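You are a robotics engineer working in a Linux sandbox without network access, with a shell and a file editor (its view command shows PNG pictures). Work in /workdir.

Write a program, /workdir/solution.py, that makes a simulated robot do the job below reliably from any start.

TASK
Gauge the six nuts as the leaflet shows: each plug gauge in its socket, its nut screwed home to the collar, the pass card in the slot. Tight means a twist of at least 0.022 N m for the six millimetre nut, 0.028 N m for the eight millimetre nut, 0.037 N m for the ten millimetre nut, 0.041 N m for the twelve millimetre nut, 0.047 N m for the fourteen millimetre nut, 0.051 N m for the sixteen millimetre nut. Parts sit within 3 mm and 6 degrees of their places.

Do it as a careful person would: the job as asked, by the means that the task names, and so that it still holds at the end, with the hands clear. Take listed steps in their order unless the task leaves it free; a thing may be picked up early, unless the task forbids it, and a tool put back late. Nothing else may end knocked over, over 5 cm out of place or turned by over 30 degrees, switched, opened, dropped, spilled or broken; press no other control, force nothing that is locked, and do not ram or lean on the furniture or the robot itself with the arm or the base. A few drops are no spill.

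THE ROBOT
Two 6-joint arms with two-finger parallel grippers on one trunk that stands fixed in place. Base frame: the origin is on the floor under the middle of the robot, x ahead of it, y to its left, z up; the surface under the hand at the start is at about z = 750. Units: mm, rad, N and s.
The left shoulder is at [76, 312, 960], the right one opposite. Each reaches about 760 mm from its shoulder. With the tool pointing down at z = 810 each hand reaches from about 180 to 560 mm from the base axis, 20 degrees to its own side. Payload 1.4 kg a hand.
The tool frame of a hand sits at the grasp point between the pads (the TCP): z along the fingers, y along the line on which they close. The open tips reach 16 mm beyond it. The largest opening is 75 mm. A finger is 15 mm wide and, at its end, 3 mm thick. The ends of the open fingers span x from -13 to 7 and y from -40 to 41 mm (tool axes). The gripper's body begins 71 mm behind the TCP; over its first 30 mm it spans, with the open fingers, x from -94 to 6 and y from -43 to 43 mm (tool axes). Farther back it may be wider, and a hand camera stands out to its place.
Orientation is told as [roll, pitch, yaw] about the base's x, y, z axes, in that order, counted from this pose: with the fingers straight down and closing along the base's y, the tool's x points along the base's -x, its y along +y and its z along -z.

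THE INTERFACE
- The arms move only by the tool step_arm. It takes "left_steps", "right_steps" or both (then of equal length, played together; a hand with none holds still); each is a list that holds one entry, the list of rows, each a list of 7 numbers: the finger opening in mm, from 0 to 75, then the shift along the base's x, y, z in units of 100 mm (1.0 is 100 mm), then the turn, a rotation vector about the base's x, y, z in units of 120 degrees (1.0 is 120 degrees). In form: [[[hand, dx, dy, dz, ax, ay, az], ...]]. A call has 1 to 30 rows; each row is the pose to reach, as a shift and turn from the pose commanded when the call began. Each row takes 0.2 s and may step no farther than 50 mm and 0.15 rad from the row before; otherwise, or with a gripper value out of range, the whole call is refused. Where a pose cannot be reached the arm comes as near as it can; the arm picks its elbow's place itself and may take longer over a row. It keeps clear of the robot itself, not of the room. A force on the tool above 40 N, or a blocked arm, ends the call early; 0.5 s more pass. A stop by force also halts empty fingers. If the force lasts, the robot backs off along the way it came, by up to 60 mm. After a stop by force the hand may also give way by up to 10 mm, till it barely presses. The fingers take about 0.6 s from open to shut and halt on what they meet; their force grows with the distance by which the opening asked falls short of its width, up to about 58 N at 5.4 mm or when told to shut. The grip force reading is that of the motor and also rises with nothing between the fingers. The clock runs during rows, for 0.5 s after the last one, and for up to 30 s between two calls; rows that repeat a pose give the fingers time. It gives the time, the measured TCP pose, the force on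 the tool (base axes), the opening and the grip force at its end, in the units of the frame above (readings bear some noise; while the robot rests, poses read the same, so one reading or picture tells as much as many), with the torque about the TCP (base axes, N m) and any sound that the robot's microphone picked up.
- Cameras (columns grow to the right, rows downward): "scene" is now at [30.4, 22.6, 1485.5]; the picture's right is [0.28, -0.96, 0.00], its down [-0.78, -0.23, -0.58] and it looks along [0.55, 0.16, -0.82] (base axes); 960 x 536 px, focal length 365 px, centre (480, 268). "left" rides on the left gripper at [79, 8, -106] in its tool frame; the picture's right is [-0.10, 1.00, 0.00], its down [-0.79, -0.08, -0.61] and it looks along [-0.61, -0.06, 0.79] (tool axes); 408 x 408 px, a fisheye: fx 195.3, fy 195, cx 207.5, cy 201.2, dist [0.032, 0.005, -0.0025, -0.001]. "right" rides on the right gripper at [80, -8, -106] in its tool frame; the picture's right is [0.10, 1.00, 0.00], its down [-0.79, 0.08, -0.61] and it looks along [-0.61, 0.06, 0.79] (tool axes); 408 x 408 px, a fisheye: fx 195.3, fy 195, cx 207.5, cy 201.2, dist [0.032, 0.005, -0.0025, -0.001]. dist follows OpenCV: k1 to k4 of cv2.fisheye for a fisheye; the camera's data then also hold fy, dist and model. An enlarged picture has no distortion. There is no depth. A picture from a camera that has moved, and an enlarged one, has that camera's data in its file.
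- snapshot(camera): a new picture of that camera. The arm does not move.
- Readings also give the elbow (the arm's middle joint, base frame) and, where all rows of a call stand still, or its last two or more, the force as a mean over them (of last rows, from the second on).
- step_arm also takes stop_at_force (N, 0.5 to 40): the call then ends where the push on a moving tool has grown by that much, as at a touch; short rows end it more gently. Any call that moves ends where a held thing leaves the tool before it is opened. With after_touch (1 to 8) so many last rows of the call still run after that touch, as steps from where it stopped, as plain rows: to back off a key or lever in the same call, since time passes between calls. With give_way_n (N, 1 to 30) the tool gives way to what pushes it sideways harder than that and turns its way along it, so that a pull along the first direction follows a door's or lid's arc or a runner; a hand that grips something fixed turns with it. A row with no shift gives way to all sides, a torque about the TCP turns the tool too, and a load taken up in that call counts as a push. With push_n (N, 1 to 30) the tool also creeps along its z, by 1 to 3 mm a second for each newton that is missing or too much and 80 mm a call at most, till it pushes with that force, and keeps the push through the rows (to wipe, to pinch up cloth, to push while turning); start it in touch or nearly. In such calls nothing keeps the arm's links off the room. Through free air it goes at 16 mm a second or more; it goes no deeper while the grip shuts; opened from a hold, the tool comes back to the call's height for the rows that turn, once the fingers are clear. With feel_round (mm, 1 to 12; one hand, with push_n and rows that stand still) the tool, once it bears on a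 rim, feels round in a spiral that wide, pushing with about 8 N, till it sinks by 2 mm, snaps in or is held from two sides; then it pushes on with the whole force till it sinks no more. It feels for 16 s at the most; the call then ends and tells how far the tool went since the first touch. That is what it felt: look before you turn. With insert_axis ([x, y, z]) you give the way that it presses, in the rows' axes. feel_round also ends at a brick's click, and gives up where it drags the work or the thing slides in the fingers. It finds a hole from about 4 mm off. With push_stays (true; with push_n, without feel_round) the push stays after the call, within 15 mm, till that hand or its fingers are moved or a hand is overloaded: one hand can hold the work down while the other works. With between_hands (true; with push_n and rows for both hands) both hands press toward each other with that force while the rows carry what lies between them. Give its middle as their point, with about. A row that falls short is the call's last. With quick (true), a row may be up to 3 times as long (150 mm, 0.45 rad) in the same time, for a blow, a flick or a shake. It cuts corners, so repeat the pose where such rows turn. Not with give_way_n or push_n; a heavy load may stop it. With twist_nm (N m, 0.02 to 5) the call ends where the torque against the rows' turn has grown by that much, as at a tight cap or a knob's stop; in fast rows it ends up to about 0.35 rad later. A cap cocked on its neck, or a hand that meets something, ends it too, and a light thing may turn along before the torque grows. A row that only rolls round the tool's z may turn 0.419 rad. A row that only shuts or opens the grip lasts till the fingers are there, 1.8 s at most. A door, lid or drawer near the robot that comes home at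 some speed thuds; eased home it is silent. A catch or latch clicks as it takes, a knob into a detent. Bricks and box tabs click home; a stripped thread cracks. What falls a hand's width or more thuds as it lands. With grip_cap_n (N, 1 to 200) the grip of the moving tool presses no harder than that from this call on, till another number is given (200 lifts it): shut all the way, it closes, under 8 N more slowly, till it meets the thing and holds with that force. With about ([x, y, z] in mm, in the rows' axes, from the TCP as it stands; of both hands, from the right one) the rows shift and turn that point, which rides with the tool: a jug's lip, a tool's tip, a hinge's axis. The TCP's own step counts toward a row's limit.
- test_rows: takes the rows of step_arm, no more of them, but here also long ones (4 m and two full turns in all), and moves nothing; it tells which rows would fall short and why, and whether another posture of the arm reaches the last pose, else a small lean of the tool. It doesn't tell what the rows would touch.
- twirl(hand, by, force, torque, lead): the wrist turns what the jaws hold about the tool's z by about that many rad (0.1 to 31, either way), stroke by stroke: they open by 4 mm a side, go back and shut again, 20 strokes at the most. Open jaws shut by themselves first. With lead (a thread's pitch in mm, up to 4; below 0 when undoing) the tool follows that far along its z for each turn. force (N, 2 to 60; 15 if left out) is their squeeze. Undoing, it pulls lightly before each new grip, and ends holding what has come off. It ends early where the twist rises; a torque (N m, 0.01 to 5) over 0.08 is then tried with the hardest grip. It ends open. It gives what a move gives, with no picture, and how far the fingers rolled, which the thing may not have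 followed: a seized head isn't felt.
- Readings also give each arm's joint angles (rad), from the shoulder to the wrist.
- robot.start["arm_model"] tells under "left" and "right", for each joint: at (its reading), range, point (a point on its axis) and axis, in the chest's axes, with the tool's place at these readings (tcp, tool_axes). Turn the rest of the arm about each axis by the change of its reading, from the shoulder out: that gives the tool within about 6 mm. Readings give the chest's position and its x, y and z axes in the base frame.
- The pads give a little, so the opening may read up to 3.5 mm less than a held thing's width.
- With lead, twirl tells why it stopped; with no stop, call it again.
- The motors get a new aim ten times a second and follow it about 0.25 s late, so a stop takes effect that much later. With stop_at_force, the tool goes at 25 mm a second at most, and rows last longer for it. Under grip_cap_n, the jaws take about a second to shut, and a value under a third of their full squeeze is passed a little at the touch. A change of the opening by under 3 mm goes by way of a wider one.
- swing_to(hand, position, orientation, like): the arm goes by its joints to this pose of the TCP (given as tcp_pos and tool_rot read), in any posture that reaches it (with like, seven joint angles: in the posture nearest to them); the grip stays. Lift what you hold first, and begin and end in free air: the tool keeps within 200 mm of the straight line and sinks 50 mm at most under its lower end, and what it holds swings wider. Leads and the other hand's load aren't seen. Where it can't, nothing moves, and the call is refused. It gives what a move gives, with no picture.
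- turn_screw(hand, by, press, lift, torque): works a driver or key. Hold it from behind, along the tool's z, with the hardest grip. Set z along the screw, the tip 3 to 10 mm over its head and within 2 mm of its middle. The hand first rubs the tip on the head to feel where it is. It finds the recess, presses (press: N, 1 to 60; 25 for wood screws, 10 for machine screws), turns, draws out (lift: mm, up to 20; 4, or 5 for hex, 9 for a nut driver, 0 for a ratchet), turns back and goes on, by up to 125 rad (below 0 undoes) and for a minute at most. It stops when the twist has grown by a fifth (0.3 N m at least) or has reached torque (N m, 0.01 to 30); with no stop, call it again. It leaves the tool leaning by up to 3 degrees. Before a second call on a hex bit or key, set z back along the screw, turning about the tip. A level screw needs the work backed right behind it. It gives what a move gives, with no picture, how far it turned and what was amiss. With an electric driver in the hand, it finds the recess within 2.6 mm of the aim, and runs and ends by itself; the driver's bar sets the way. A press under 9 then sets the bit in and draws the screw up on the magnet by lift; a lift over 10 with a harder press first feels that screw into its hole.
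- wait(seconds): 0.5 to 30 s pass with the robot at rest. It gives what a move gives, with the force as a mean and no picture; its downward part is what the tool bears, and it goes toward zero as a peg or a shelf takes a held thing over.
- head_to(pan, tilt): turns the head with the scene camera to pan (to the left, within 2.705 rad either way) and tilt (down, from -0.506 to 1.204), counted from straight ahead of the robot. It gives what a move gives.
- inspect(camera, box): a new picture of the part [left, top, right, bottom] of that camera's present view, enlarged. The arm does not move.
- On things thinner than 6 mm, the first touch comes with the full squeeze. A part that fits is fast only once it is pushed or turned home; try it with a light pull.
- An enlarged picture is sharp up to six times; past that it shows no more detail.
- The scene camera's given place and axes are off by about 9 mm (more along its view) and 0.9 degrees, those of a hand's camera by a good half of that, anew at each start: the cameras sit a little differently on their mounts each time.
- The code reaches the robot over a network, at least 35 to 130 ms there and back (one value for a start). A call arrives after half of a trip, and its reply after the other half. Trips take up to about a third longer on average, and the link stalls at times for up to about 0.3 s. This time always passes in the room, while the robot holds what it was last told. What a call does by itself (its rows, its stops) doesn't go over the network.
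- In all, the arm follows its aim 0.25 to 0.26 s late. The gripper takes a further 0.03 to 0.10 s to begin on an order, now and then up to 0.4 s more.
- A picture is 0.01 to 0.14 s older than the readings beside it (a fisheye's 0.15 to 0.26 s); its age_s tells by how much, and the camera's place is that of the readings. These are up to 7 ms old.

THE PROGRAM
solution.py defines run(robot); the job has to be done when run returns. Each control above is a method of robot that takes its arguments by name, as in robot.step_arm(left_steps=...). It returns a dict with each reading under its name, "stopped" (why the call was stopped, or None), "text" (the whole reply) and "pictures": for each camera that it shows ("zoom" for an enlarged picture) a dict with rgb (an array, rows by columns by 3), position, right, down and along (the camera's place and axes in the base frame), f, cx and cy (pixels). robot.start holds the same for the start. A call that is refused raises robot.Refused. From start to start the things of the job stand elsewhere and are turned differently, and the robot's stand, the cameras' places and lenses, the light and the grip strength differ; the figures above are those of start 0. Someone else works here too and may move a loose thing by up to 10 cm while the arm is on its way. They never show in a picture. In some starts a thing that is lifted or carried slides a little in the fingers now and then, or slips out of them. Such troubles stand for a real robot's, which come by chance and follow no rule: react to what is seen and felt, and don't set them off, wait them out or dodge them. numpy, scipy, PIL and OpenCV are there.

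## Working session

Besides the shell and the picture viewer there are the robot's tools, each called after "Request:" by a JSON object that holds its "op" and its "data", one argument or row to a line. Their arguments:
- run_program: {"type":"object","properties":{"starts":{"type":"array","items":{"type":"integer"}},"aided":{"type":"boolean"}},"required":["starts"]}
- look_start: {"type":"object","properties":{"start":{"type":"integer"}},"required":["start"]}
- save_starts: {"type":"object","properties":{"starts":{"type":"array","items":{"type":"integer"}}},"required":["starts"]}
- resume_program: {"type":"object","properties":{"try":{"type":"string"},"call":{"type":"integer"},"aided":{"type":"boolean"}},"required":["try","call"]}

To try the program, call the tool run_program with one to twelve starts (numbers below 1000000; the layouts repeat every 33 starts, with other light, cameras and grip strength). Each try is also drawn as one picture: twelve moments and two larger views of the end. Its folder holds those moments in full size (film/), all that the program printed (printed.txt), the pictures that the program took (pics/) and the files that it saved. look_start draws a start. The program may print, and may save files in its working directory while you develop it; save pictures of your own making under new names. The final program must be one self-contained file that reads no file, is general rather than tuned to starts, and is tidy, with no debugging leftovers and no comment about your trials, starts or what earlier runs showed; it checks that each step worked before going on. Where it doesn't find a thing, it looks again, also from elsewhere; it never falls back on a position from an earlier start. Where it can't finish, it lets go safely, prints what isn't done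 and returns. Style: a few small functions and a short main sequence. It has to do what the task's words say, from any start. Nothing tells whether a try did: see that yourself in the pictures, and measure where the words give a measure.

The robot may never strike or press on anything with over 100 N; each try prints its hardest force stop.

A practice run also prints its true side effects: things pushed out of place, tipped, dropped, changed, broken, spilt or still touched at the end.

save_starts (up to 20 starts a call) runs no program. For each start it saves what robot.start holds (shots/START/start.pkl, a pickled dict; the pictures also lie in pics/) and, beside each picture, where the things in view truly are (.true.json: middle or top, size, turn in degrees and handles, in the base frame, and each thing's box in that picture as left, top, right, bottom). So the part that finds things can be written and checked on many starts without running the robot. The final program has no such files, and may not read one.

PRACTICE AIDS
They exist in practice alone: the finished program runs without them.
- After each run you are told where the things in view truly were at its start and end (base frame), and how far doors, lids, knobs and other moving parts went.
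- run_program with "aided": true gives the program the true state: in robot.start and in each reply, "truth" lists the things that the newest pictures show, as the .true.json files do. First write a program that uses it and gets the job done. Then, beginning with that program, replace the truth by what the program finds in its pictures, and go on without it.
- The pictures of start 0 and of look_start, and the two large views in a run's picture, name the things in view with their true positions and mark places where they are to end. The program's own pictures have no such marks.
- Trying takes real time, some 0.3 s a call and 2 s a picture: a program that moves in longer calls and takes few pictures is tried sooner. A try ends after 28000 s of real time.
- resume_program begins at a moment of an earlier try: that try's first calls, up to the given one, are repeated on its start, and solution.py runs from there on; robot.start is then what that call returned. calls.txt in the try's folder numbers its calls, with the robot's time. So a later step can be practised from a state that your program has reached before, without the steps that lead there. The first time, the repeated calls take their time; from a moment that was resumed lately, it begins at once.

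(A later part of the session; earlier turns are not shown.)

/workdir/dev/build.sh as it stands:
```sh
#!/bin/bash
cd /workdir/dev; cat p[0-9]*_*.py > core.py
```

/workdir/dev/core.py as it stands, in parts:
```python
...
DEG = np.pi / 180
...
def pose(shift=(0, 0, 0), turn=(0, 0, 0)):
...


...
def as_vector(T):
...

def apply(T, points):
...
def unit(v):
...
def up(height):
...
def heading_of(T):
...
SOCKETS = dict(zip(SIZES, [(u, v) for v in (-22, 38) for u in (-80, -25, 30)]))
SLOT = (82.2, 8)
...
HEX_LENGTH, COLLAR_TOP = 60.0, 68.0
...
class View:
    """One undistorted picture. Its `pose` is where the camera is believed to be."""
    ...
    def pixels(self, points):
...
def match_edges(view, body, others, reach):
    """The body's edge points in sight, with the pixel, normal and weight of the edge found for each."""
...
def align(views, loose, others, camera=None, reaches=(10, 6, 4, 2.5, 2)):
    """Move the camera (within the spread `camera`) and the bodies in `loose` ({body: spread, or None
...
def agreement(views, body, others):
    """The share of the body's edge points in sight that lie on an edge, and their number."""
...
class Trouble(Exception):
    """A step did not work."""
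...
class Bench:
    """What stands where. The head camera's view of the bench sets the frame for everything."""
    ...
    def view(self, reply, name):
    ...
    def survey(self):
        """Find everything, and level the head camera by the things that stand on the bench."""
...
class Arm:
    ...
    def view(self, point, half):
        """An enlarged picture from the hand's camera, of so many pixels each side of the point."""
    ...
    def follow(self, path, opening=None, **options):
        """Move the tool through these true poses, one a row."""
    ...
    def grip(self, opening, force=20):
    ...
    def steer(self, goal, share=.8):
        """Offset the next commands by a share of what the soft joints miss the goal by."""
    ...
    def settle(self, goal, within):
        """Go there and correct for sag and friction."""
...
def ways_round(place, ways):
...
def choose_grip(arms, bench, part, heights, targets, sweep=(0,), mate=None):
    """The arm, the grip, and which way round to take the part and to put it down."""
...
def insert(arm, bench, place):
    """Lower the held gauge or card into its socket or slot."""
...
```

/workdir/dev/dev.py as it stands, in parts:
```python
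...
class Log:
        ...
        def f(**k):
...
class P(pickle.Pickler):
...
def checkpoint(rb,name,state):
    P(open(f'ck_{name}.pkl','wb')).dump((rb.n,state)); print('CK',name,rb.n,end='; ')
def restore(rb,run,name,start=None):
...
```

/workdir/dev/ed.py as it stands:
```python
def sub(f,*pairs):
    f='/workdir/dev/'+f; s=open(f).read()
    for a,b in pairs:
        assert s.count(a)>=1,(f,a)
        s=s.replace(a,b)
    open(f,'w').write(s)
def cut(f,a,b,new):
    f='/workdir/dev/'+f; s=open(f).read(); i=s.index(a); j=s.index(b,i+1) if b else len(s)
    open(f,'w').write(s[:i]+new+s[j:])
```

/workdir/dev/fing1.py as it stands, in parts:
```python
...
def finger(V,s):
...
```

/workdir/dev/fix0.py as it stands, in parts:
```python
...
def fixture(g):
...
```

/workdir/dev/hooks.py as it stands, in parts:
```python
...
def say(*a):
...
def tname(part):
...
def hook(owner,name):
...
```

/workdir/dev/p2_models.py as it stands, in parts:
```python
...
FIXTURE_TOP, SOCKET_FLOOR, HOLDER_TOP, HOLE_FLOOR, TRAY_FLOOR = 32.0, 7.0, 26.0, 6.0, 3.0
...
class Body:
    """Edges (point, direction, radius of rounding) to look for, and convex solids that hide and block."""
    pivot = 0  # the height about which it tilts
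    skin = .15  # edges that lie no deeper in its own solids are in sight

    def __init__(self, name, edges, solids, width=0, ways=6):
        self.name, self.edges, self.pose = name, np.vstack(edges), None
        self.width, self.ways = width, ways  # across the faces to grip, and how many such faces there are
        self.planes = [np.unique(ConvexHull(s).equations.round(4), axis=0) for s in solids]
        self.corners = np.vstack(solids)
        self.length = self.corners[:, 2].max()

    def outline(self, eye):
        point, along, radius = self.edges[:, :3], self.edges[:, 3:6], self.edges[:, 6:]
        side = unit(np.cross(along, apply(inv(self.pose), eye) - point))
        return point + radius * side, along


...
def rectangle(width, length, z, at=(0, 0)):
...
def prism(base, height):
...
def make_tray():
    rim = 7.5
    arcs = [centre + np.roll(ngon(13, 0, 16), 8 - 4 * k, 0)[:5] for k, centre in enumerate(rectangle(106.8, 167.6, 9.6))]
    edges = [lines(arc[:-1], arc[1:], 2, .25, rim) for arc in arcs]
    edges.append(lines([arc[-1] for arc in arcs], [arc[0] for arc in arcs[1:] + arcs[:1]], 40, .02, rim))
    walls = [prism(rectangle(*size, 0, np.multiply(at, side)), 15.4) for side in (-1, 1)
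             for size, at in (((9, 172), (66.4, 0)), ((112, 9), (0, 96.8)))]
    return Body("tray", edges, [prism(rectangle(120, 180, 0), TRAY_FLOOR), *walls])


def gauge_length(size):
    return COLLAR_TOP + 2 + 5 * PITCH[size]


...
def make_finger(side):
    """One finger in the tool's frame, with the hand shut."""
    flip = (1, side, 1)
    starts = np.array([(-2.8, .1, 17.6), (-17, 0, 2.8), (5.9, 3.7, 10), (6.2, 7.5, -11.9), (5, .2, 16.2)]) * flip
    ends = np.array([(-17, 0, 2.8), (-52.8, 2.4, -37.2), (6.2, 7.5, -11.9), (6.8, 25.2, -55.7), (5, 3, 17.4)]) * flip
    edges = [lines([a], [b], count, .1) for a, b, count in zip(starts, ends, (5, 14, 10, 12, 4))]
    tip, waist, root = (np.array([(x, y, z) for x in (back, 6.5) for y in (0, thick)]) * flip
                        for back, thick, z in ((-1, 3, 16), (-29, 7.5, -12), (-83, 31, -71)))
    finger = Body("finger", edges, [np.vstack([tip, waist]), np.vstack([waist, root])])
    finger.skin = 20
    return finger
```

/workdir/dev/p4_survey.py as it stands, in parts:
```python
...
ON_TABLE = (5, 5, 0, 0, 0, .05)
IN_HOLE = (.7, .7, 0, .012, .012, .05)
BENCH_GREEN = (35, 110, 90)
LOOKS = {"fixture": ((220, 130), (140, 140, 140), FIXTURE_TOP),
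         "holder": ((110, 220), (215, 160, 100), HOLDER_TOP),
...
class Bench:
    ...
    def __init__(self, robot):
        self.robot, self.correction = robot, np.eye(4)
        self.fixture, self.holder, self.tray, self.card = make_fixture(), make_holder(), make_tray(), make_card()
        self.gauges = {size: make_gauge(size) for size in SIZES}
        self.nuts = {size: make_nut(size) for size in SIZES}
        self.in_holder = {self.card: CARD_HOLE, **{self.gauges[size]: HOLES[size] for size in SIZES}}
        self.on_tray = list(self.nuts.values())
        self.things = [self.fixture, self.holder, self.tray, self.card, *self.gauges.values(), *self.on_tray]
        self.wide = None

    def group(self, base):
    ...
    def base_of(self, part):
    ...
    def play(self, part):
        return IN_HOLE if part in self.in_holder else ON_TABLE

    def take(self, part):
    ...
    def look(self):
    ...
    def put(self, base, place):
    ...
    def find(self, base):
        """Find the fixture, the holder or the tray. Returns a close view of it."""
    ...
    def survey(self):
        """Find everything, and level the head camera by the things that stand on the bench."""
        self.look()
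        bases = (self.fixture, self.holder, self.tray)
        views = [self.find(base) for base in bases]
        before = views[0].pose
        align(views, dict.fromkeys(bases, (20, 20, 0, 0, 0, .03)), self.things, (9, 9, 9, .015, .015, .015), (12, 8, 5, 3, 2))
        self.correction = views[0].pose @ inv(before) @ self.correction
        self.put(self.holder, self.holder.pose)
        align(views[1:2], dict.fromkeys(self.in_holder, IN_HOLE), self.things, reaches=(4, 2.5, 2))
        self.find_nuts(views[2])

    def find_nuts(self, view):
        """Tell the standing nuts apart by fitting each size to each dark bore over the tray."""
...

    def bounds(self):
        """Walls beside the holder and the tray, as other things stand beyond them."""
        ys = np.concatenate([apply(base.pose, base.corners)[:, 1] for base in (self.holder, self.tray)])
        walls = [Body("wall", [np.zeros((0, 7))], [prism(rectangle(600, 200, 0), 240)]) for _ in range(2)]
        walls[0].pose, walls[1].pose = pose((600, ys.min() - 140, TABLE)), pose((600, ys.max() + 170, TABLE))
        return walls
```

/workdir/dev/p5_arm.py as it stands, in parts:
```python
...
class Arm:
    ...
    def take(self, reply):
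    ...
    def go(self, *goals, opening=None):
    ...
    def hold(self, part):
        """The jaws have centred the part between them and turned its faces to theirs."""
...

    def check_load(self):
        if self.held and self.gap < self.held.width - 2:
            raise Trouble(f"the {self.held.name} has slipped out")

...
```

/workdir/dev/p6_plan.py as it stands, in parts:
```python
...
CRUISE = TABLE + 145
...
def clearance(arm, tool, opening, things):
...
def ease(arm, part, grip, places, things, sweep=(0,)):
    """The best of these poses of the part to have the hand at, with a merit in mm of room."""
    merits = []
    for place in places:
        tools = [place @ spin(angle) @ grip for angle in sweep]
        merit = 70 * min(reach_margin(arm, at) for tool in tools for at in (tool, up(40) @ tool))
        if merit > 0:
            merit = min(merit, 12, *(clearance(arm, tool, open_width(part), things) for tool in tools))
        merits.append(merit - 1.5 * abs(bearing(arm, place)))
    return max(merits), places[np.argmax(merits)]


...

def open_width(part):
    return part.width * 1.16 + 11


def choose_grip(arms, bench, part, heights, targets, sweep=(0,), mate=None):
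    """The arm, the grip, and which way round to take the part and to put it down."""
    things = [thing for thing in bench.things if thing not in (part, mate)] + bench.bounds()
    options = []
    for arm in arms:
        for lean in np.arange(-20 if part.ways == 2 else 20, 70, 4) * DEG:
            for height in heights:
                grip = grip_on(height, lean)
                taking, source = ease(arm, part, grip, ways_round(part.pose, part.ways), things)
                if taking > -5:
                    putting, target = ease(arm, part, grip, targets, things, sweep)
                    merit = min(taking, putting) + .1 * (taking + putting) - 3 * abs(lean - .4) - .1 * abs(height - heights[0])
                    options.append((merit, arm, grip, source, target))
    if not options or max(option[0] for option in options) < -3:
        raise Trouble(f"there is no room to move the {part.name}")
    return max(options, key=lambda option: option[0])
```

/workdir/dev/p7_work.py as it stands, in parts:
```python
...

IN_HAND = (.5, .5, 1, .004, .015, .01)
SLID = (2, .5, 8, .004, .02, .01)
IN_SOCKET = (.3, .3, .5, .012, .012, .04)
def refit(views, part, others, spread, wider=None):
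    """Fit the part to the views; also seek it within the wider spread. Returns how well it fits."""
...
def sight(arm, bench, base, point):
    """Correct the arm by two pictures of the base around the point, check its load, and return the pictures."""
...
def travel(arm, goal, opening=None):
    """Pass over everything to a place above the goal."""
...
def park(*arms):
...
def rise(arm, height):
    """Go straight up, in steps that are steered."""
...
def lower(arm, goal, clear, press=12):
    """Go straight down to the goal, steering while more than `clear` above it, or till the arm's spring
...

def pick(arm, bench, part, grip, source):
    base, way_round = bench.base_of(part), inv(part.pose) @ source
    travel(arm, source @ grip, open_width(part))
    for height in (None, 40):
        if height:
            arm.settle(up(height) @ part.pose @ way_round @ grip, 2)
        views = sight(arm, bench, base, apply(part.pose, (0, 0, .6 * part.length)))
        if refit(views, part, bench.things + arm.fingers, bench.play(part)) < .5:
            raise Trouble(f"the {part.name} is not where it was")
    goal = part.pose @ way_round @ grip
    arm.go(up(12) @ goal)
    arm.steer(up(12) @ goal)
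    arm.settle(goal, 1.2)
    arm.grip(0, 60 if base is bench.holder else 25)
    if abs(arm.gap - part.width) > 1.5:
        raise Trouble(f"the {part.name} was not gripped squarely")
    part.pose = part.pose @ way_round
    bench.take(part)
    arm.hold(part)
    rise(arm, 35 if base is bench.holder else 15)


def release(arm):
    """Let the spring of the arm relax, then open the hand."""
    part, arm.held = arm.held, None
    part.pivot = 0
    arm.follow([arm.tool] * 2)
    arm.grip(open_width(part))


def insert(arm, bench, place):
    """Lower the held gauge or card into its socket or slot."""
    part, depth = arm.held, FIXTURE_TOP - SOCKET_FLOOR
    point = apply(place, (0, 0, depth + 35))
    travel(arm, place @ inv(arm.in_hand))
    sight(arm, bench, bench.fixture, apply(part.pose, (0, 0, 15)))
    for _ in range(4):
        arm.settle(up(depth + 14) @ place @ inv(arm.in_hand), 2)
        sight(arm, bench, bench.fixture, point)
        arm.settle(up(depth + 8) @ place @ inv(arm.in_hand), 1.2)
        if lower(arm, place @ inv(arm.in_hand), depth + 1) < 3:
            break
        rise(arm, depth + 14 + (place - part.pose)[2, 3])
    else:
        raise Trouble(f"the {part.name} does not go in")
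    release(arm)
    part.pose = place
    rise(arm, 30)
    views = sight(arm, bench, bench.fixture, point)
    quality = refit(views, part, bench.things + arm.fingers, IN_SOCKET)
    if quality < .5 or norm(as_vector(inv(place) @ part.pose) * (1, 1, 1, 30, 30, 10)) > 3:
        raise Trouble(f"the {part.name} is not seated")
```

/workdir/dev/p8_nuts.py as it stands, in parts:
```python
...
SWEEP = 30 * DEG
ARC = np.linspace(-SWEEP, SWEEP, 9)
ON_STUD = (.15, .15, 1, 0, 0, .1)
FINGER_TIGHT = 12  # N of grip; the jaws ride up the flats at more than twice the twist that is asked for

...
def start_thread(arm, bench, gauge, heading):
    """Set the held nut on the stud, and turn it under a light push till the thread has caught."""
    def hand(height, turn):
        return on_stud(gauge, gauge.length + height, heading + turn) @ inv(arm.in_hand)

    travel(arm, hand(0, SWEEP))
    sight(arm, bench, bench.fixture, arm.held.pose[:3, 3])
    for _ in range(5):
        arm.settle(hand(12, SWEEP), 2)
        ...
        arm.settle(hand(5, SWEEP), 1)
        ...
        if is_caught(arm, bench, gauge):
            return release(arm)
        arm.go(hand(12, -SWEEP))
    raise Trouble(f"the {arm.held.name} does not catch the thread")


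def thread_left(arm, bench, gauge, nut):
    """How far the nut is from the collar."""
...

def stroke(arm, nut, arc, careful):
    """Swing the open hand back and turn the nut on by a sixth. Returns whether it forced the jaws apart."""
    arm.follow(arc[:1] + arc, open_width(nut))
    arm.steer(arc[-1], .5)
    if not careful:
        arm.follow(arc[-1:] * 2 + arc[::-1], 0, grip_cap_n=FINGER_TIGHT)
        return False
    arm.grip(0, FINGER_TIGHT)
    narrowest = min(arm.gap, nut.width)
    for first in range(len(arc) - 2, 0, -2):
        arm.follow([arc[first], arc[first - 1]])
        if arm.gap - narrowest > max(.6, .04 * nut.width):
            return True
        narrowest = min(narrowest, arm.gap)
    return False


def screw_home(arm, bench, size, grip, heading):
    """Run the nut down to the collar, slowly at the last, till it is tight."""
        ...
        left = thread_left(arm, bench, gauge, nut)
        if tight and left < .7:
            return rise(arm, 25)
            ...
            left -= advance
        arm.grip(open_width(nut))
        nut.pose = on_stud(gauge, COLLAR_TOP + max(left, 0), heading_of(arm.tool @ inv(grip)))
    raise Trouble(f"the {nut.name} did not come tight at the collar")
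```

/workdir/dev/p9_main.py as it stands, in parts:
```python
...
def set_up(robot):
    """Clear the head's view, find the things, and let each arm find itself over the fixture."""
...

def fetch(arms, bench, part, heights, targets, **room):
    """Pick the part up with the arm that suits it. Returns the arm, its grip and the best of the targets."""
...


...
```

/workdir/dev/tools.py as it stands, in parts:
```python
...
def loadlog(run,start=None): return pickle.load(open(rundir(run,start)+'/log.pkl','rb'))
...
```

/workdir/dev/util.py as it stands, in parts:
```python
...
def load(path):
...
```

View /workdir/pics/a.png

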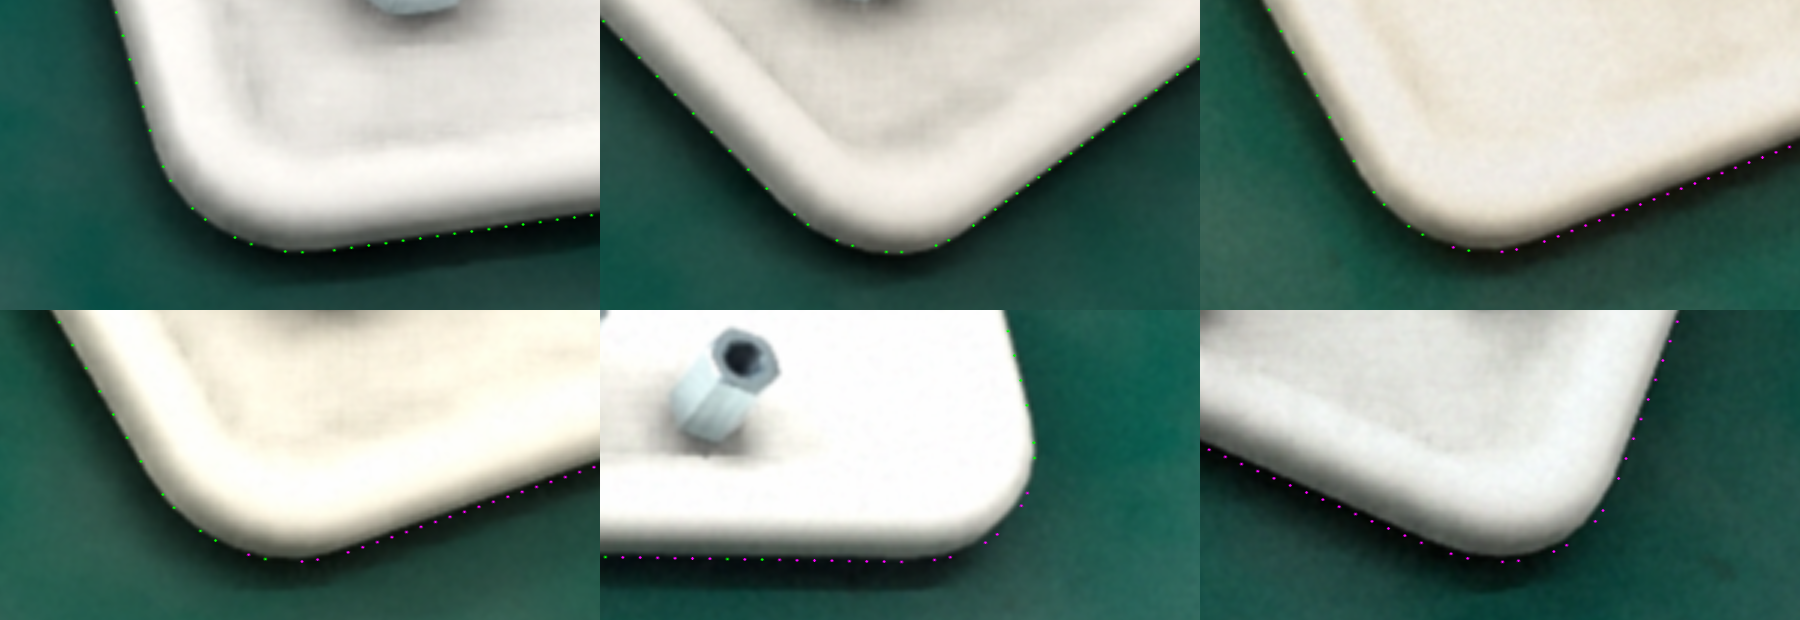

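```bash
cd /workdir; for s in 100 102 103; do grep -E 'THREAD_LEFT|stroke 1|grip \(0, 12' runs/016_start$s/dbg.txt | cut -c1-200; grep 'stroke 0' runs/016_start$s/dbg.txt | awk '{printf "%s ", $(NF-2)}'; echo; done; cd dev; python3 - <<'E'
from ed import *
sub('p2_models.py',
('''        side = unit(np.cross(along, apply(inv(self.pose), eye) - point))
        return point + radius * side, along
''','''        bulge = radius * unit(np.cross(along, apply(inv(self.pose), eye) - point))
        sharp = bulge[:, 2] > -2.5  # the underside of a rounded rim fades into its shadow
        return (point + bulge)[sharp], along[sharp]
'''),
('''    skin = .15  # edges that lie no deeper in its own solids are in sight
''',''),
('''    def __init__(self, name, edges, solids, width=0, ways=6):
        self.name, self.edges, self.pose = name, np.vstack(edges), None
''','''    def __init__(self, name, edges, solids, width=0, ways=6, skin=.15):
        self.name, self.edges, self.pose = name, np.vstack(edges), None
        self.skin = skin  # edges that lie no deeper than this in its own solids are in sight
'''),
('''    finger = Body("finger", edges, [np.vstack([tip, waist]), np.vstack([waist, root])])
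    finger.skin = 20
    return finger''','''    return Body("finger", edges, [np.vstack([tip, waist]), np.vstack([waist, root])], skin=20)'''))
cut('p2_models.py','    walls = [prism(rectangle(*size','def gauge_length','''    rings = np.array([rectangle(width, width + 60, z) for width, z in ((104, 3), (124, 16), (145, 16), (145, 3))])
    walls = [rings[:, [k - 1, k]].reshape(-1, 3) for k in range(4)]
    return Body("tray", edges, [prism(rectangle(120, 180, 0), TRAY_FLOOR), *walls], skin=20)


''')
E
./build.sh; cat > t_sur.py <<'E'
import sys; sys.path.insert(0,'/workdir/dev')
from hooks import *
PICS[0]=False
class Cam:
    def __init__(s,log): s.P=[r for n,k,r in log if n in('snapshot','inspect') and k['camera']=='scene']; s.i=0
    def snapshot(s,**k): s.i=1; return s.P[0]
    def inspect(s,**k): s.i+=1; return s.P[s.i-1]
for run,sts in ((11,range(66,78)),(16,(99,100,101,102,103,105))):
  for st in sts:
    log=loadlog(run,st); c=Cam(log); b=Bench(c); t0=time.time(); b.survey()
    T={t['name']:t for r in c.P if r.get('truth') for t in r['truth']}
    rb=RB[0]=c; c.truth=list(T.values())
    def err(p):
        t=[t for n,t in T.items() if n.startswith(tname(p)) or p.name=='tray' and 'tray' in n]
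        return apply(p.pose,(0,0,p.length/2))[:2]-t[0]['centre'][:2] if t and p.pose is not None else np.array([np.nan]*2)
    v=b.view(c.P[c.i-1],'zoom'); e=np.array([err(n) for n in b.on_tray])
    print(st,'q%.2f'%agreement([v],b.tray,b.things)[0],'tray-nuts',err(b.tray)-e.mean(0),'nut spread',abs(e-e.mean(0)).max(0),'corr',vec(inv(View(c.P[0]['pictures']['scene']).pose)@b.correction@View(c.P[0]['pictures']['scene']).pose),'%.0fs'%(time.time()-t0))
    pickle.dump(dict((t.name,t.pose) for t in b.things),open(f'/tmp/w/lay{st}.pkl','wb'))
E
cd /tmp/w; python3 /workdir/dev/t_sur.py
```

```text
135   THREAD_LEFT 10.18
163   THREAD_LEFT 6.68
191   THREAD_LEFT 3.12
211   THREAD_LEFT 0.81
217   THREAD_LEFT 0.54
219   grip (0, 12) gap 21.4 [1.1 0.2 -1.0 0.3 0.1 0.1]
220   stroke 1 start [-1.3 0.8 0.6 -0.1 -0.0 0.0] end [1.1 0.7 -0.1 0.3 0.2 0.4] [21.4] [0.07] True
224   THREAD_LEFT 0.49
[18.7] [18.7] [18.7] [18.7] [18.7] [18.7] [18.7] [18.7] [18.7] [18.7] [18.7] [18.7] [18.7] [18.7] [18.7] [18.7] [18.7] [18.7] [18.7] [18.7] [18.7] [18.7] [18.7] [18.7] [18.7] [18.7] [18.7] [18.7] [18.7] [21.4] [21.1] [21.1] [21.4] 
130   THREAD_LEFT 11.52
158   THREAD_LEFT 7.78
186   THREAD_LEFT 3.77
208   THREAD_LEFT 0.83
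214   THREAD_LEFT 0.5
216   grip (0, 12) gap 21.9 [0.8 -0.4 -0.1 -0.1 -0.3 -0.1]
219   stroke 1 start [-0.9 0.1 -0.1 -0.0 0.1 0.3] end [-0.5 -0.8 -0.1 -0.2 0.1 2.0] [21.9, 21.9, 23.4] [0.08, 0.14, 0.34] True
223   THREAD_LEFT 0.36
[21.9] [21.9] [21.9] [21.9] [24.6] [24.6] [24.6] [24.3] [24.0] [21.9] [21.9] [21.9] [21.9] [21.9] [21.9] [21.9] [21.9] [21.9] [21.9] [21.9] [21.9] [21.9] [21.9] [21.9] [21.9] [21.9] [21.9] [21.9] [21.9] [21.9] [21.9] [21.9] [21.9] [21.9] 
130   THREAD_LEFT 11.35
158   THREAD_LEFT 7.35
186   THREAD_LEFT 3.4
206   THREAD_LEFT 0.72
208   grip (0, 12) gap 23.9 [1.2 -1.4 -0.4 0.1 0.1 0.3]
212   stroke 1 start [-0.9 1.2 0.1 -0.1 -0.1 -0.2] end [0.2 0.1 -0.8 0.2 -0.1 0.3] [23.9, 23.9, 23.9, 23.9] [0.05, 0.06, 0.06, 0.06] False
214   grip (0, 12) gap 23.9 [-0.2 -0.9 -2.0 -0.1 0.2 -0.1]
217   stroke 1 start [0.2 0.5 0.1 0.2 -0.1 0.2] end [-1.6 -0.3 -1.9 -0.4 0.5 2.5] [23.9, 23.9, 25.4] [0.16, 0.16, 0.35] True
221   THREAD_LEFT 0.23
[23.8] [23.9] [23.9] [23.9] [23.9] [23.9] [23.9] [23.9] [23.9] [23.9] [23.9] [23.9] [23.9] [23.9] [23.9] [23.9] [23.9] [23.9] [23.9] [23.9] [23.9] [23.9] [23.9] [23.9] [23.9] [23.9] [23.9] [23.9] [23.9] [23.9] [23.9] [23.9] 
66 q0.97 tray-nuts [-0.78  0.37] nut spread [0.43 0.72] corr [-2.85  4.46  4.53  0.44  0.44 -0.36] 5s
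67 q0.68 tray-nuts [-0.7  -0.38] nut spread [1.16 1.09] corr [-4.59  2.26  0.8   0.22  0.73 -0.6 ] 6s
68 q0.69 tray-nuts [-0.02 -0.4 ] nut spread [0.73 0.71] corr [-1.32 -3.52 -9.87  0.03  0.18 -0.14] 5s
69 q0.97 tray-nuts [-0.25  0.38] nut spread [0.4  0.95] corr [-0.39  4.43 11.56 -0.01  0.15 -0.13] 5s
70 q0.96 tray-nuts [-0.25  0.01] nut spread [0.53 0.53] corr [-2.19  2.72 -1.45  0.51  0.34 -0.27] 5s
71 q0.97 tray-nuts [nan nan] nut spread [0.7  0.58] corr [ 1.98  4.25 -0.16  0.63 -0.33  0.34] 5s
72 q0.84 tray-nuts [-0.76  0.07] nut spread [0.86 1.24] corr [-2.61 -3.67 -0.96 -0.5   0.44 -0.39] 5s
73 q0.97 tray-nuts [-1.04  0.  ] nut spread [0.6  0.31] corr [-2.29 -1.58 11.19 -0.83  0.38 -0.31] 5s
74 q0.96 tray-nuts [-0.41  0.07] nut spread [0.48 0.28] corr [-1.39  1.54 -6.12  0.53  0.2  -0.15] 6s
75 q0.92 tray-nuts [nan nan] nut spread [0.35 0.47] corr [-3.46 -5.04 -7.54 -0.29  0.6  -0.52] 6s
76 q0.96 tray-nuts [-1.12  0.07] nut spread [0.5  0.59] corr [-3.46 -0.39 -7.31  0.25  0.49 -0.41] 6s
77 q0.69 tray-nuts [-0.55  0.1 ] nut spread [0.68 0.45] corr [ 1.53 -0.05 -5.83  0.34 -0.27  0.26] 5s
99 q0.97 tray-nuts [-0.9   0.03] nut spread [0.88 1.18] corr [-2.45 -1.11  7.11 -0.51  0.37 -0.29] 5s
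100 q0.68 tray-nuts [-0.89 -0.38] nut spread [0.27 0.37] corr [ 3.1  -2.39 -2.5  -0.13 -0.5   0.45] 4s
101 q0.69 tray-nuts [-0.13 -0.44] nut spread [0.74 0.56] corr [ -2.1   -3.74 -12.41   0.13   0.31  -0.23] 5s
102 q0.98 tray-nuts [-0.29  0.43] nut spread [0.21 0.75] corr [-3.48  6.93 13.39  0.23  0.64 -0.53] 5s
103 q0.96 tray-nuts [-0.29  0.01] nut spread [0.84 1.63] corr [-2.81 -0.35 -2.48  0.09  0.44 -0.36] 6s
105 q0.79 tray-nuts [-0.87  0.12] nut spread [0.54 0.94] corr [ 2.41  1.85 10.56 -0.18 -0.28  0.3 ] 5s
```

```bash
cd /tmp/w; cat > t5.py <<'E'
import sys; sys.path.insert(0,'/workdir/dev')
from hooks import *
PICS[0]=False
exec(open('/workdir/dev/t_sur.py').read().split('for run,sts')[0].split('PICS[0]=False')[1])
rows=[]
for run,sts in ((11,range(66,78)),(16,(99,100,101,102,103,105))):
  for st in sts:
    log=loadlog(run,st); c=Cam(log); b=Bench(c); b.survey(); t=b.tray
    v=b.view(c.P[c.i-1],'zoom'); local,found,n,w=match_edges(v,t,b.things,4)
    px=v.pixels(apply(t.pose,local)); out=np.sign(((px-v.pixels(t.pose[:3,3]))*n).sum(1)); d=((found-px)*n).sum(1)*out*norm(v.pose[:3,3]-t.pose[:3,3])/v.focal
    s=''
    for name,m in (('u+',local[:,0]>64),('u-',local[:,0]<-64),('v+',local[:,1]>94),('v-',local[:,1]<-94)):
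        m=m&(abs(local[:,1])<80 if name[0]=='u' else abs(local[:,0])<50)
        if m.sum()>8: s+=f' {name} ang {np.degrees(np.arcsin(np.median(local[m,2]-9.6)/7.5)):4.0f} d {np.median(d[m]):5.2f} |'
    print(st,s,'max',np.percentile(v.image,97).round())
E
python3 t5.py
```

```text
66  u+ ang  -17 d -0.01 | u- ang   27 d -0.01 | v- ang   37 d  0.01 | max 227.0
67  u- ang   40 d -0.00 | v+ ang   -6 d -1.56 | v- ang   20 d -0.07 | max 202.0
68  u- ang   33 d  0.00 | v+ ang  -12 d -0.88 | v- ang   26 d -0.13 | max 243.0
69  u- ang   37 d -0.00 | v+ ang  -12 d -0.42 | v- ang   26 d -0.48 | max 252.0
70  u+ ang  -16 d -0.05 | u- ang   25 d -0.07 | v- ang   35 d  0.04 | max 251.0
71  u+ ang  -11 d -0.06 | u- ang   20 d -0.17 | v- ang   41 d -0.01 | max 252.0
72  u+ ang    2 d -0.25 | u- ang    8 d -0.61 | v- ang   45 d -0.03 | max 240.0
73  u+ ang  -13 d -0.00 | u- ang   23 d -0.08 | v- ang   37 d -0.00 | max 231.0
74  u+ ang  -15 d -0.10 | u- ang   24 d -0.09 | v- ang   39 d -0.00 | max 236.0
75  u+ ang   -5 d -0.05 | u- ang   15 d -0.49 | v- ang   38 d -0.04 | max 247.0
76  u+ ang  -17 d -0.01 | u- ang   26 d -0.04 | v- ang   42 d -0.01 | max 221.0
77  u- ang   41 d  0.02 | v+ ang   -5 d -1.66 | v- ang   19 d -0.03 | max 249.0
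99  u+ ang  -17 d -0.04 | u- ang   26 d -0.04 | v- ang   37 d  0.01 | max 244.0
100  u- ang   40 d -0.00 | v+ ang   -4 d -1.83 | v- ang   19 d -0.01 | max 234.0
101  u- ang   32 d  0.00 | v+ ang  -13 d -0.83 | v- ang   26 d -0.13 | max 236.0
102  u- ang   37 d -0.00 | v+ ang  -12 d -0.33 | v- ang   26 d -0.53 | max 254.0
103  u+ ang   26 d -0.01 | u- ang  -17 d -0.02 | v+ ang   35 d -0.01 | max 255.0
105  u+ ang    2 d -0.29 | u- ang    9 d -0.69 | v- ang   45 d -0.03 | max 239.0
```

```bash
cd /workdir/dev; python3 - <<'E'
from ed import *
sub('p2_models.py',('rectangle(106.8, 167.6, 9.6)','rectangle(106.4, 166.4, 9.6)'))
sub('p6_plan.py',('''def open_width(part):
    return part.width * 1.16 + 11
''','''def open_width(part, turning=False):
    return part.width * 1.16 + 11 if turning else part.width + 10
'''),
('clearance(arm, tool, open_width(part), things)','clearance(arm, tool, open_width(part, len(sweep) > 1), things)'))
sub('p7_work.py',('IN_HAND = (.5, .5, 1, .004, .015, .01)\nSLID = (2, .5, 8, .004, .02, .01)','IN_HAND = (.5, .7, 1, .004, .012, .002)\nSLID = (2, .7, 8, .004, .02, .002)'))
cut('p7_work.py','def insert(',None,'''def insert(arm, bench, place):
    """Lower the held gauge or card into its socket or slot; where it meets the rim, try a little to one side."""
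    part, depth = arm.held, FIXTURE_TOP - SOCKET_FLOOR
    point = apply(place, (0, 0, depth + 35))
    travel(arm, place @ inv(arm.in_hand))
    sight(arm, bench, bench.fixture, apply(part.pose, (0, 0, 15)))
    for aside in ((0, 0, 0), (2, 0, 0), (-2, 0, 0), (0, 1.5, 0), (0, -1.5, 0), (4, 0, 0), (-4, 0, 0)):
        arm.settle(up(depth + 14) @ place @ inv(arm.in_hand), 2)
        sight(arm, bench, bench.fixture, point)
        goal = place @ pose(aside) @ inv(arm.in_hand)
        arm.settle(up(depth + 8) @ goal, 1.2)
        if lower(arm, goal, depth + 1) < 4:
            break
        rise(arm, depth + 14 + (place - part.pose)[2, 3])
    else:
        raise Trouble(f"the {part.name} does not go in")
    release(arm)
    part.pose = place
    rise(arm, 30)
    views = sight(arm, bench, bench.fixture, point)
    quality = refit(views, part, bench.things + arm.fingers, IN_SOCKET)
    if quality < .5 or norm(as_vector(inv(place) @ part.pose) * (1, 1, 1, 30, 30, 10)) > 3:
        raise Trouble(f"the {part.name} is not seated")


''')
cut('p8_nuts.py','def stroke(','def screw_home','''def stroke(arm, nut, arc, careful):
    """Swing the open hand back and turn the nut on by a sixth. Returns whether it forced the jaws apart."""
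    arm.follow(arc[:1] + arc, open_width(nut, True))
    arm.steer(arc[-1], .5)
    if not careful:
        arm.follow(arc[-1:] * 2 + arc[::-1], 0, grip_cap_n=FINGER_TIGHT)
        return False
    arm.grip(0, FINGER_TIGHT)
    for first in range(len(arc) - 2, 0, -2):
        before = arm.gap
        arm.follow([arc[first], arc[first - 1]])
        if arm.gap - before > max(.5, .04 * nut.width):
            return True
    return False


''')
sub('p8_nuts.py',("        arm.grip(open_width(nut))\n","        arm.grip(open_width(nut, True))\n"),("if tight and left < .7:","if tight and left < .8:"))
E
./build.sh; cat t_plan.py t_mc.py; cd /tmp/w; python3 /workdir/dev/t_sur.py | cut -c1-70
```

```text
from dev import *
class RB: pass
for st in range(66,78):
    b,arms=restore(RB(),11,'survey',st); A=list(arms.values()); F=b.fixture; t0=time.time(); out=[]
    def show(tag,f):
        try:
            m,a,g,s,t=f(); lean=np.arctan2(g[0,2],-g[2,2])/DEG
            out.append(f'{tag}:{a.name[0]}{lean:.0f}/{m:.0f}'); return t
        except Trouble as e: out.append(f'{tag}:FAIL')
    for s in (16,14,12,10,8,6):
        g=b.gauges[s]; place=F.pose@pose((*SOCKETS[s],SOCKET_FLOOR))
        show(f'g{s}',lambda:choose_grip(A,b,g,(45,52),ways_round(place,6))); g.pose=place
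    for s in (12,14,16,6,8,10):
        n=b.nuts[s]; g=b.gauges[s]; place=g.pose@up(COLLAR_TOP)
        bb=copy.copy(b); bb.things=[t for t in b.things if t is not g]
        show(f'n{s}',lambda:choose_grip(A,bb,n,(max(n.length*.6,15),),ways_round(place,24),np.array([-30,0,30])*DEG)); n.pose=place
    place=F.pose@pose((*SLOT,SOCKET_FLOOR))
    show('card',lambda:choose_grip(A,b,b.card,(50,),ways_round(place,2)))
    print(st,' '.join(out),round(time.time()-t0))
from dev import *
class RB: pass
R=np.random.default_rng(1); U=R.uniform; fails={}
for it in range(100):
    b,arms=restore(RB(),11,'survey',66+it%12); A=list(arms.values()); F=b.fixture
    c=np.array([U(430,550),U(-155,15),750]); F.pose=pose(c,(0,0,-np.pi/2))
    H=pose(c+(U(-110,15),U(175,280),0),(0,0,(-90+U(-35,35))*DEG)); mv=H@inv(b.holder.pose); b.holder.pose=H
    for p in b.in_holder: p.pose=mv@p.pose
    T=pose(c+(U(-115,5),U(-285,-225),0),(0,0,(90+U(-35,35))*DEG)); mv=T@inv(b.tray.pose); b.tray.pose=T
    for p in b.on_tray: p.pose=mv@p.pose
    def show(tag,f,p):
        try:
            m,a,g,s,t=f(); lean=np.arctan2(g[0,2],-g[2,2])/DEG
            if lean>54 or m<0: print(it,tag,a.name,round(lean),round(m),c[:2].round(),p.pose[:2,3].round())
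        except Trouble as e: print(it,tag,'FAIL',c[:2].round(),p.pose[:2,3].round())
    for s in (16,14,12,10,8,6):
        g=b.gauges[s]; place=F.pose@pose((*SOCKETS[s],SOCKET_FLOOR))
        if s>10: show(f'g{s}',lambda:choose_grip(A,b,g,(45,52),ways_round(place,6)),g)
        g.pose=place
    for s in (12,14,16,6,8,10):
        n=b.nuts[s]; g=b.gauges[s]; place=g.pose@up(COLLAR_TOP)
        if s in (12,6): show(f'n{s}',lambda:choose_grip(A,b,n,(max(n.length*.6,15),),ways_round(place,24),np.array([-30,0,30])*DEG,g),n)
        n.pose=place
    place=F.pose@pose((*SLOT,SOCKET_FLOOR))
    show('card',lambda:choose_grip(A,b,b.card,(50,),ways_round(place,2)),b.card)
66 q1.00 tray-nuts [-0.23  0.44] nut spread [0.4  0.79] corr [-2.35  4
67 q1.00 tray-nuts [-0.09 -0.28] nut spread [1.15 1.11] corr [-4.4   2
68 q1.00 tray-nuts [ 0.29 -0.41] nut spread [0.68 0.69] corr [-0.76 -3
69 q1.00 tray-nuts [-0.36  0.41] nut spread [0.45 0.85] corr [ 0.26  3
70 q0.99 tray-nuts [ 0.29 -0.02] nut spread [0.52 0.46] corr [-1.69  3
71 q0.99 tray-nuts [nan nan] nut spread [0.76 0.53] corr [ 2.44  4.74 
72 q0.99 tray-nuts [-0.22 -0.2 ] nut spread [0.85 1.22] corr [-2.55 -3
73 q0.99 tray-nuts [-0.46  0.04] nut spread [0.51 0.34] corr [-1.73 -1
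74 q0.98 tray-nuts [0.16 0.02] nut spread [0.48 0.23] corr [-0.93  1.8
75 q0.99 tray-nuts [nan nan] nut spread [0.34 0.46] corr [-3.31 -4.74 
76 q0.99 tray-nuts [-0.49  0.01] nut spread [0.51 0.67] corr [-2.93  0
77 q0.99 tray-nuts [0.16 0.24] nut spread [0.7  0.43] corr [ 1.48  0.2
99 q1.00 tray-nuts [-0.36  0.09] nut spread [0.87 1.15] corr [-1.94 -0
100 q1.00 tray-nuts [-0.16 -0.34] nut spread [0.25 0.38] corr [ 3.04 -
101 q1.00 tray-nuts [ 0.18 -0.41] nut spread [0.75 0.43] corr [ -1.5  
102 q1.00 tray-nuts [-0.47  0.45] nut spread [0.33 0.67] corr [-2.82  
103 q0.99 tray-nuts [ 0.23 -0.01] nut spread [0.77 1.56] corr [-2.3  -
105 q0.99 tray-nuts [-0.3  -0.15] nut spread [0.53 0.93] corr [ 2.44  
```

```bash
cd /workdir/dev; python3 - <<'E'
from ed import *
sub('p8_nuts.py',('''    for first in range(len(arc) - 2, 0, -2):
        before = arm.gap
        arm.follow([arc[first], arc[first - 1]])
        if arm.gap - before > max(.5, .04 * nut.width):
            return True
''','''    narrowest = arm.gap
    for first in range(len(arc) - 2, 0, -2):
        arm.follow([arc[first], arc[first - 1]])
        if arm.gap - narrowest > .05 * nut.width:
            return True
        narrowest = min(narrowest, arm.gap)
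'''))
E
./build.sh; cat > t_plan.py <<'E'
from dev import *
class RB: pass
def layout(st):
    _,arms=restore(RB(),11,'survey',st); A=list(arms.values()); b=Bench(None); P=pickle.load(open(f'/tmp/w/lay{st}.pkl','rb'))
    for t in b.things: t.pose=P[t.name]
    return b,A
if __name__=='__main__':
  for st in range(66,78):
    b,A=layout(st); F=b.fixture; t0=time.time(); out=[]
    def show(tag,f):
        try:
            m,a,g,s,t=f(); lean=np.arctan2(g[0,2],-g[2,2])/DEG
            out.append(f'{tag}:{a.name[0]}{lean:.0f}/{m:.0f}'); return t
        except Trouble as e: out.append(f'{tag}:FAIL')
    for s in (16,14,12,10,8,6):
        g=b.gauges[s]; place=F.pose@pose((*SOCKETS[s],SOCKET_FLOOR)); g.pose=place
    for s in (12,14,16,6,8,10):
        n=b.nuts[s]; g=b.gauges[s]; place=g.pose@up(COLLAR_TOP); h=max(n.length*.6,15)
        uv=apply(inv(b.tray.pose),n.pose[:3,3])[:2]
        show(f'n{s}({abs(uv[0]):.0f},{abs(uv[1]):.0f})',lambda:choose_grip(A,b,n,(h,h+3),ways_round(place,24),np.array([-30,0,30])*DEG,g)); n.pose=place
    place=F.pose@pose((*SLOT,SOCKET_FLOOR))
    show('card',lambda:choose_grip(A,b,b.card,(50,),ways_round(place,2)))
    print(st,' '.join(out),round(time.time()-t0))
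E
cd /tmp/w; PYTHONPATH=/workdir/dev python3 /workdir/dev/t_plan.py
```

```text
Traceback (most recent call last):
  File "/workdir/dev/t_plan.py", line 1, in <module>
    from dev import *
  File "/workdir/dev/dev.py", line 2, in <module>
    from tools import *
  File "/workdir/dev/tools.py", line 1, in <module>
    import pickle, glob, time, cv2, numpy as np
ModuleNotFoundError: No module named 'cv2'
```

```bash
cd /tmp/w; python3 /workdir/dev/t_plan.py
```

```text
66 n12(26,55):r44/12 n14(11,9):r32/13 n16(26,55):r24/14 n6(23,36):r28/8 n8(38,23):r28/7 n10(26,55):r20/12 card:r32/12 5
67 n12(26,55):r24/14 n14(26,0):r24/14 n16(24,52):r24/14 n6(43,73):r24/4 n8(38,19):r20/8 n10(23,66):r20/12 card:r28/12 6
68 n12(3,52):r24/13 n14(41,33):r24/11 n16(26,55):r24/14 n6(43,69):r20/4 n8(4,19):r20/9 n10(16,74):r20/6 card:r28/12 6
69 n12(26,55):r24/14 n14(26,0):r24/14 n16(26,55):r24/14 n6(26,55):r20/9 n8(26,0):r20/9 n10(32,73):r20/10 card:r28/12 6
70 n12(7,72):r24/13 n14(14,9):r24/14 n16(26,55):r24/13 n6(28,77):r36/8 n8(26,0):r20/9 n10(44,52):r24/10 card:r28/12 7
71 n12(27,69):r44/12 n14(26,0):r36/13 n16(26,55):r32/13 n6(26,55):r28/8 n8(17,14):r28/8 n10(25,15):r20/12 card:r28/12 4
72 n12(2,72):r36/11 n14(26,0):r28/14 n16(26,55):r24/14 n6(45,47):r24/7 n8(26,0):r20/9 n10(26,55):r20/12 card:r28/12 5
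73 n12(42,42):l44/12 n14(16,40):r28/13 n16(26,55):r24/13 n6(18,78):r36/3 n8(18,24):r28/8 n10(26,55):r20/12 card:r28/12 5
74 n12(26,55):r36/9 n14(40,54):r32/11 n16(26,68):r28/14 n6(4,57):r24/9 n8(29,23):r20/9 n10(37,41):r20/10 card:r28/12 4
75 n12(26,68):l40/13 n14(26,0):r44/12 n16(18,70):r40/13 n6(26,55):r40/8 n8(26,0):r32/8 n10(26,55):r24/12 card:r60/11 4
76 n12(10,46):r32/13 n14(10,2):r28/13 n16(26,56):r24/14 n6(48,19):r24/-1 n8(35,25):r24/8 n10(26,56):r20/12 card:r28/12 5
77 n12(15,59):r24/13 n14(26,0):r24/14 n16(26,55):r24/14 n6(34,75):r40/3 n8(39,2):r20/8 n10(26,55):r20/12 card:r28/12 6
```

```bash
cd /workdir/dev; python3 - <<'E'
from ed import *
sub('p4_survey.py',('''IN_HOLE = (.7, .7, 0, .012, .012, .05)
''','''IN_HOLE = (.7, .7, 0, .012, .012, .05)
ON_STUD = (.15, .15, 1, 0, 0, .1)
'''),
('''        self.wide = None
''','''        self.fitted, self.wide = [], None
'''),
('''        return IN_HOLE if part in self.in_holder else ON_TABLE
''','''        return IN_HOLE if part in self.in_holder else ON_STUD if part in self.fitted else ON_TABLE
'''),
('''        self.put(self.holder, self.holder.pose)
        align(views[1:2], dict.fromkeys(self.in_holder, IN_HOLE), self.things, reaches=(4, 2.5, 2))
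        self.find_nuts(views[2])
''','''        self.find_parts(*views[1:])

    def review(self):
        """Find the loose things again."""
        self.look()
        views = [self.find(base) for base in (self.holder, self.tray)]
        align(views, dict.fromkeys((self.holder, self.tray), ON_TABLE), self.things)
        self.find_parts(*views)

    def find_parts(self, holder_view, tray_view):
        self.put(self.holder, self.holder.pose)
        if self.in_holder:
            align([holder_view], dict.fromkeys(self.in_holder, IN_HOLE), self.things, reaches=(4, 2.5, 2))
        self.find_nuts(tray_view)
'''))
cut('p7_work.py','def pick(','def release(','''def approach(arm, bench, part, grip, source):
    """Bring the open fingers round the part, looking at it twice on the way."""
    base, way_round = bench.base_of(part), inv(part.pose) @ source
    part.pose = source
    travel(arm, source @ grip, open_width(part))
    for height in (None, 40):
        if height:
            arm.settle(up(height) @ part.pose @ grip, 2)
        views = sight(arm, bench, base, apply(part.pose, (0, 0, .6 * part.length)))
        if refit(views, part, bench.things + arm.fingers, bench.play(part)) < .5:
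            raise Trouble(f"the {part.name} is not where it was")
    arm.go(up(12) @ part.pose @ grip)
    arm.steer(up(12) @ part.pose @ grip)
    arm.settle(part.pose @ grip, 1.2)


def pick(arm, bench, part):
    in_hole = part in bench.in_holder
    arm.grip(0, 60 if in_hole else 25)
    if abs(arm.gap - part.width) > 1.5:
        raise Trouble(f"the {part.name} was not gripped squarely")
    bench.take(part)
    arm.hold(part)
    rise(arm, 35 if in_hole else 15)
    arm.check_load()


''')
sub('p7_work.py',("    base, way_round = bench.base_of(part), inv(part.pose) @ source\n    part.pose = source\n","    base, part.pose = bench.base_of(part), source\n"),
('''        raise Trouble(f"the {part.name} is not seated")
''','''        part.pose = None
        raise Trouble(f"the {part.name} is not seated")
    bench.fitted.append(part)


def withdraw(arm):
    """Get clear after a mishap, keeping a part that is still in the hand."""
    if arm.held and not arm.loaded():
        arm.held.pose, arm.held = None, None
    if not arm.parked:
        arm.follow([arm.tool] * 2)
        if not arm.held:
            arm.grip(min(arm.gap + 10, 75))
        rise(arm, np.clip(CRUISE - arm.tool[2, 3], 0, 40))
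        park(arm)
'''))
sub('p5_arm.py',('''    def check_load(self):
        if self.held and self.gap < self.held.width - 2:
''','''    def loaded(self):
        return self.gap > self.held.width - 2

    def check_load(self):
        if self.held and not self.loaded():
'''))
sub('p8_nuts.py',('ON_STUD = (.15, .15, 1, 0, 0, .1)\n',''),
('''    def hand(height, turn):''','''    nut = arm.held

    def hand(height, turn):'''),
("sight(arm, bench, bench.fixture, arm.held.pose[:3, 3])","sight(arm, bench, bench.fixture, nut.pose[:3, 3])"),
('''            return release(arm)
''','''            release(arm)
            bench.fitted.append(nut)
            thread_left(arm, bench, gauge, nut)
            return rise(arm, 25)
'''),
('f"the {arm.held.name} does not catch','f"the {nut.name} does not catch'))
cut('p9_main.py','def fetch(',None,'''def reach_for(arms, bench, part, heights, targets, **room):
    """Bring the hand that suits the part round it. Returns the arm, its grip and the best of the targets."""
    if part.pose is None:
        raise Trouble(f"the {part.name} was not found")
    _, arm, grip, source, target = choose_grip(arms, bench, part, heights, targets, **room)
    park(*(other for other in arms if other is not arm))
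    approach(arm, bench, part, grip, source)
    return arm, grip, target


def fetch(arms, bench, part, heights, targets, **room):
    """Have the part in a hand. Returns the arm and the best of the targets."""
    for arm in arms:
        if arm.held is part:
            things = bench.obstacles(part, room.get("mate"))
            return arm, ease(arm, part, inv(arm.in_hand), targets, things, room.get("sweep", (0,)))[1]
    arm, _, target = reach_for(arms, bench, part, heights, targets, **room)
    pick(arm, bench, part)
    return arm, target


def place_gauge(arms, bench, size):
    socket = bench.fixture.pose @ pose((*SOCKETS[size], SOCKET_FLOOR))
    arm, target = fetch(arms, bench, bench.gauges[size], (46, 52), ways_round(socket, 6))
    insert(arm, bench, target)


def place_nut(arms, bench, size):
    nut, gauge = bench.nuts[size], bench.gauges[size]
    height, targets = max(.6 * nut.length, 15), ways_round(gauge.pose @ up(COLLAR_TOP), 24)
    room = dict(sweep=(-SWEEP, 0, SWEEP), mate=gauge)
    if nut not in bench.fitted:
        arm, target = fetch(arms, bench, nut, (height, height + 3, height + 6), targets, **room)
        start_thread(arm, bench, gauge, heading_of(target))
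    arm, grip, target = reach_for(arms, bench, nut, (height,), targets, **room)
    screw_home(arm, bench, size, grip, heading_of(target))


def place_card(arms, bench):
    slot = bench.fixture.pose @ pose((*SLOT, SOCKET_FLOOR))
    arm, target = fetch(arms, bench, bench.card, (50,), ways_round(slot, 2))
    insert(arm, bench, target)


def persist(arms, bench, step, *args):
    """Do the step; after a mishap get clear, look at the bench again and take the step up anew."""
    for attempt in range(4):
        try:
            if attempt:
                for arm in arms:
                    withdraw(arm)
                bench.review()
            return step(arms, bench, *args)
        except Trouble as trouble:
            print("Trying again:", trouble)
    raise Trouble("giving up")
''')
sub('p6_plan.py',("things = [thing for thing in bench.things if thing not in (part, mate)] + bench.bounds()","things = bench.obstacles(part, mate)"))
sub('p4_survey.py',('''    def bounds(self):
        """Walls beside the holder and the tray, as other things stand beyond them."""''','''    def obstacles(self, *apart_from):
        """The things in the way, with walls beside the holder and the tray, as other things stand beyond them."""'''),
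("        return walls\n","        return [thing for thing in self.things if thing not in apart_from] + walls\n"))
E
cat >> hooks.py <<'E'
@hook(core,'withdraw')
def _(o,arm):
    if arm.name=='left':
        say('TROUBLE',repr(sys.exc_info()[1]))
        for t in getattr(RB[0],'truth',[]): say('      ',t['name'],t['centre'],t['yaw'],t.get('tilt'))
    o(arm)
def _print(*a): print(RB[0].n,*a); say(*a)
core.print=_print
E
./build.sh; cat > ../solution.py <<'E'
import sys; sys.path.insert(0,'/workdir/dev')
from hooks import *
def start_nut(arms,bench,size):
    nut, gauge = bench.nuts[size], bench.gauges[size]
    height, targets = max(.6 * nut.length, 15), ways_round(gauge.pose @ up(COLLAR_TOP), 24)
    if nut not in bench.fitted:
        arm, target = core.fetch(arms, bench, nut, (height, height + 3, height + 6), targets, sweep=(-SWEEP, 0, SWEEP), mate=gauge)
        core.start_thread(arm, bench, gauge, heading_of(target))
@session
def run(rb):
    bench,arms=core.set_up(rb); checkpoint(rb,'setup',(bench,arms))
    steps=[(f'g{s}',core.place_gauge,s) for s in (16,14,12,10,8,6)]+[(f'n{s}',start_nut,s) for s in (12,14,16,6,8,10)]+[('card',core.place_card)]
    for name,*step in steps:
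        if name[0]=='n' and bench.gauges[step[1]] not in bench.fitted: continue
        try: core.persist(arms,bench,*step)
        except Trouble:
            if any(a.held for a in arms): raise
        checkpoint(rb,name,(bench,arms))
    core.park(*arms)
E
sed -i "s/; print('CK',name,rb.n,end='; ')/; open('ck.txt','a').write(f'{name} {rb.n}; ')/" dev.py
```

```text
(no output)
```

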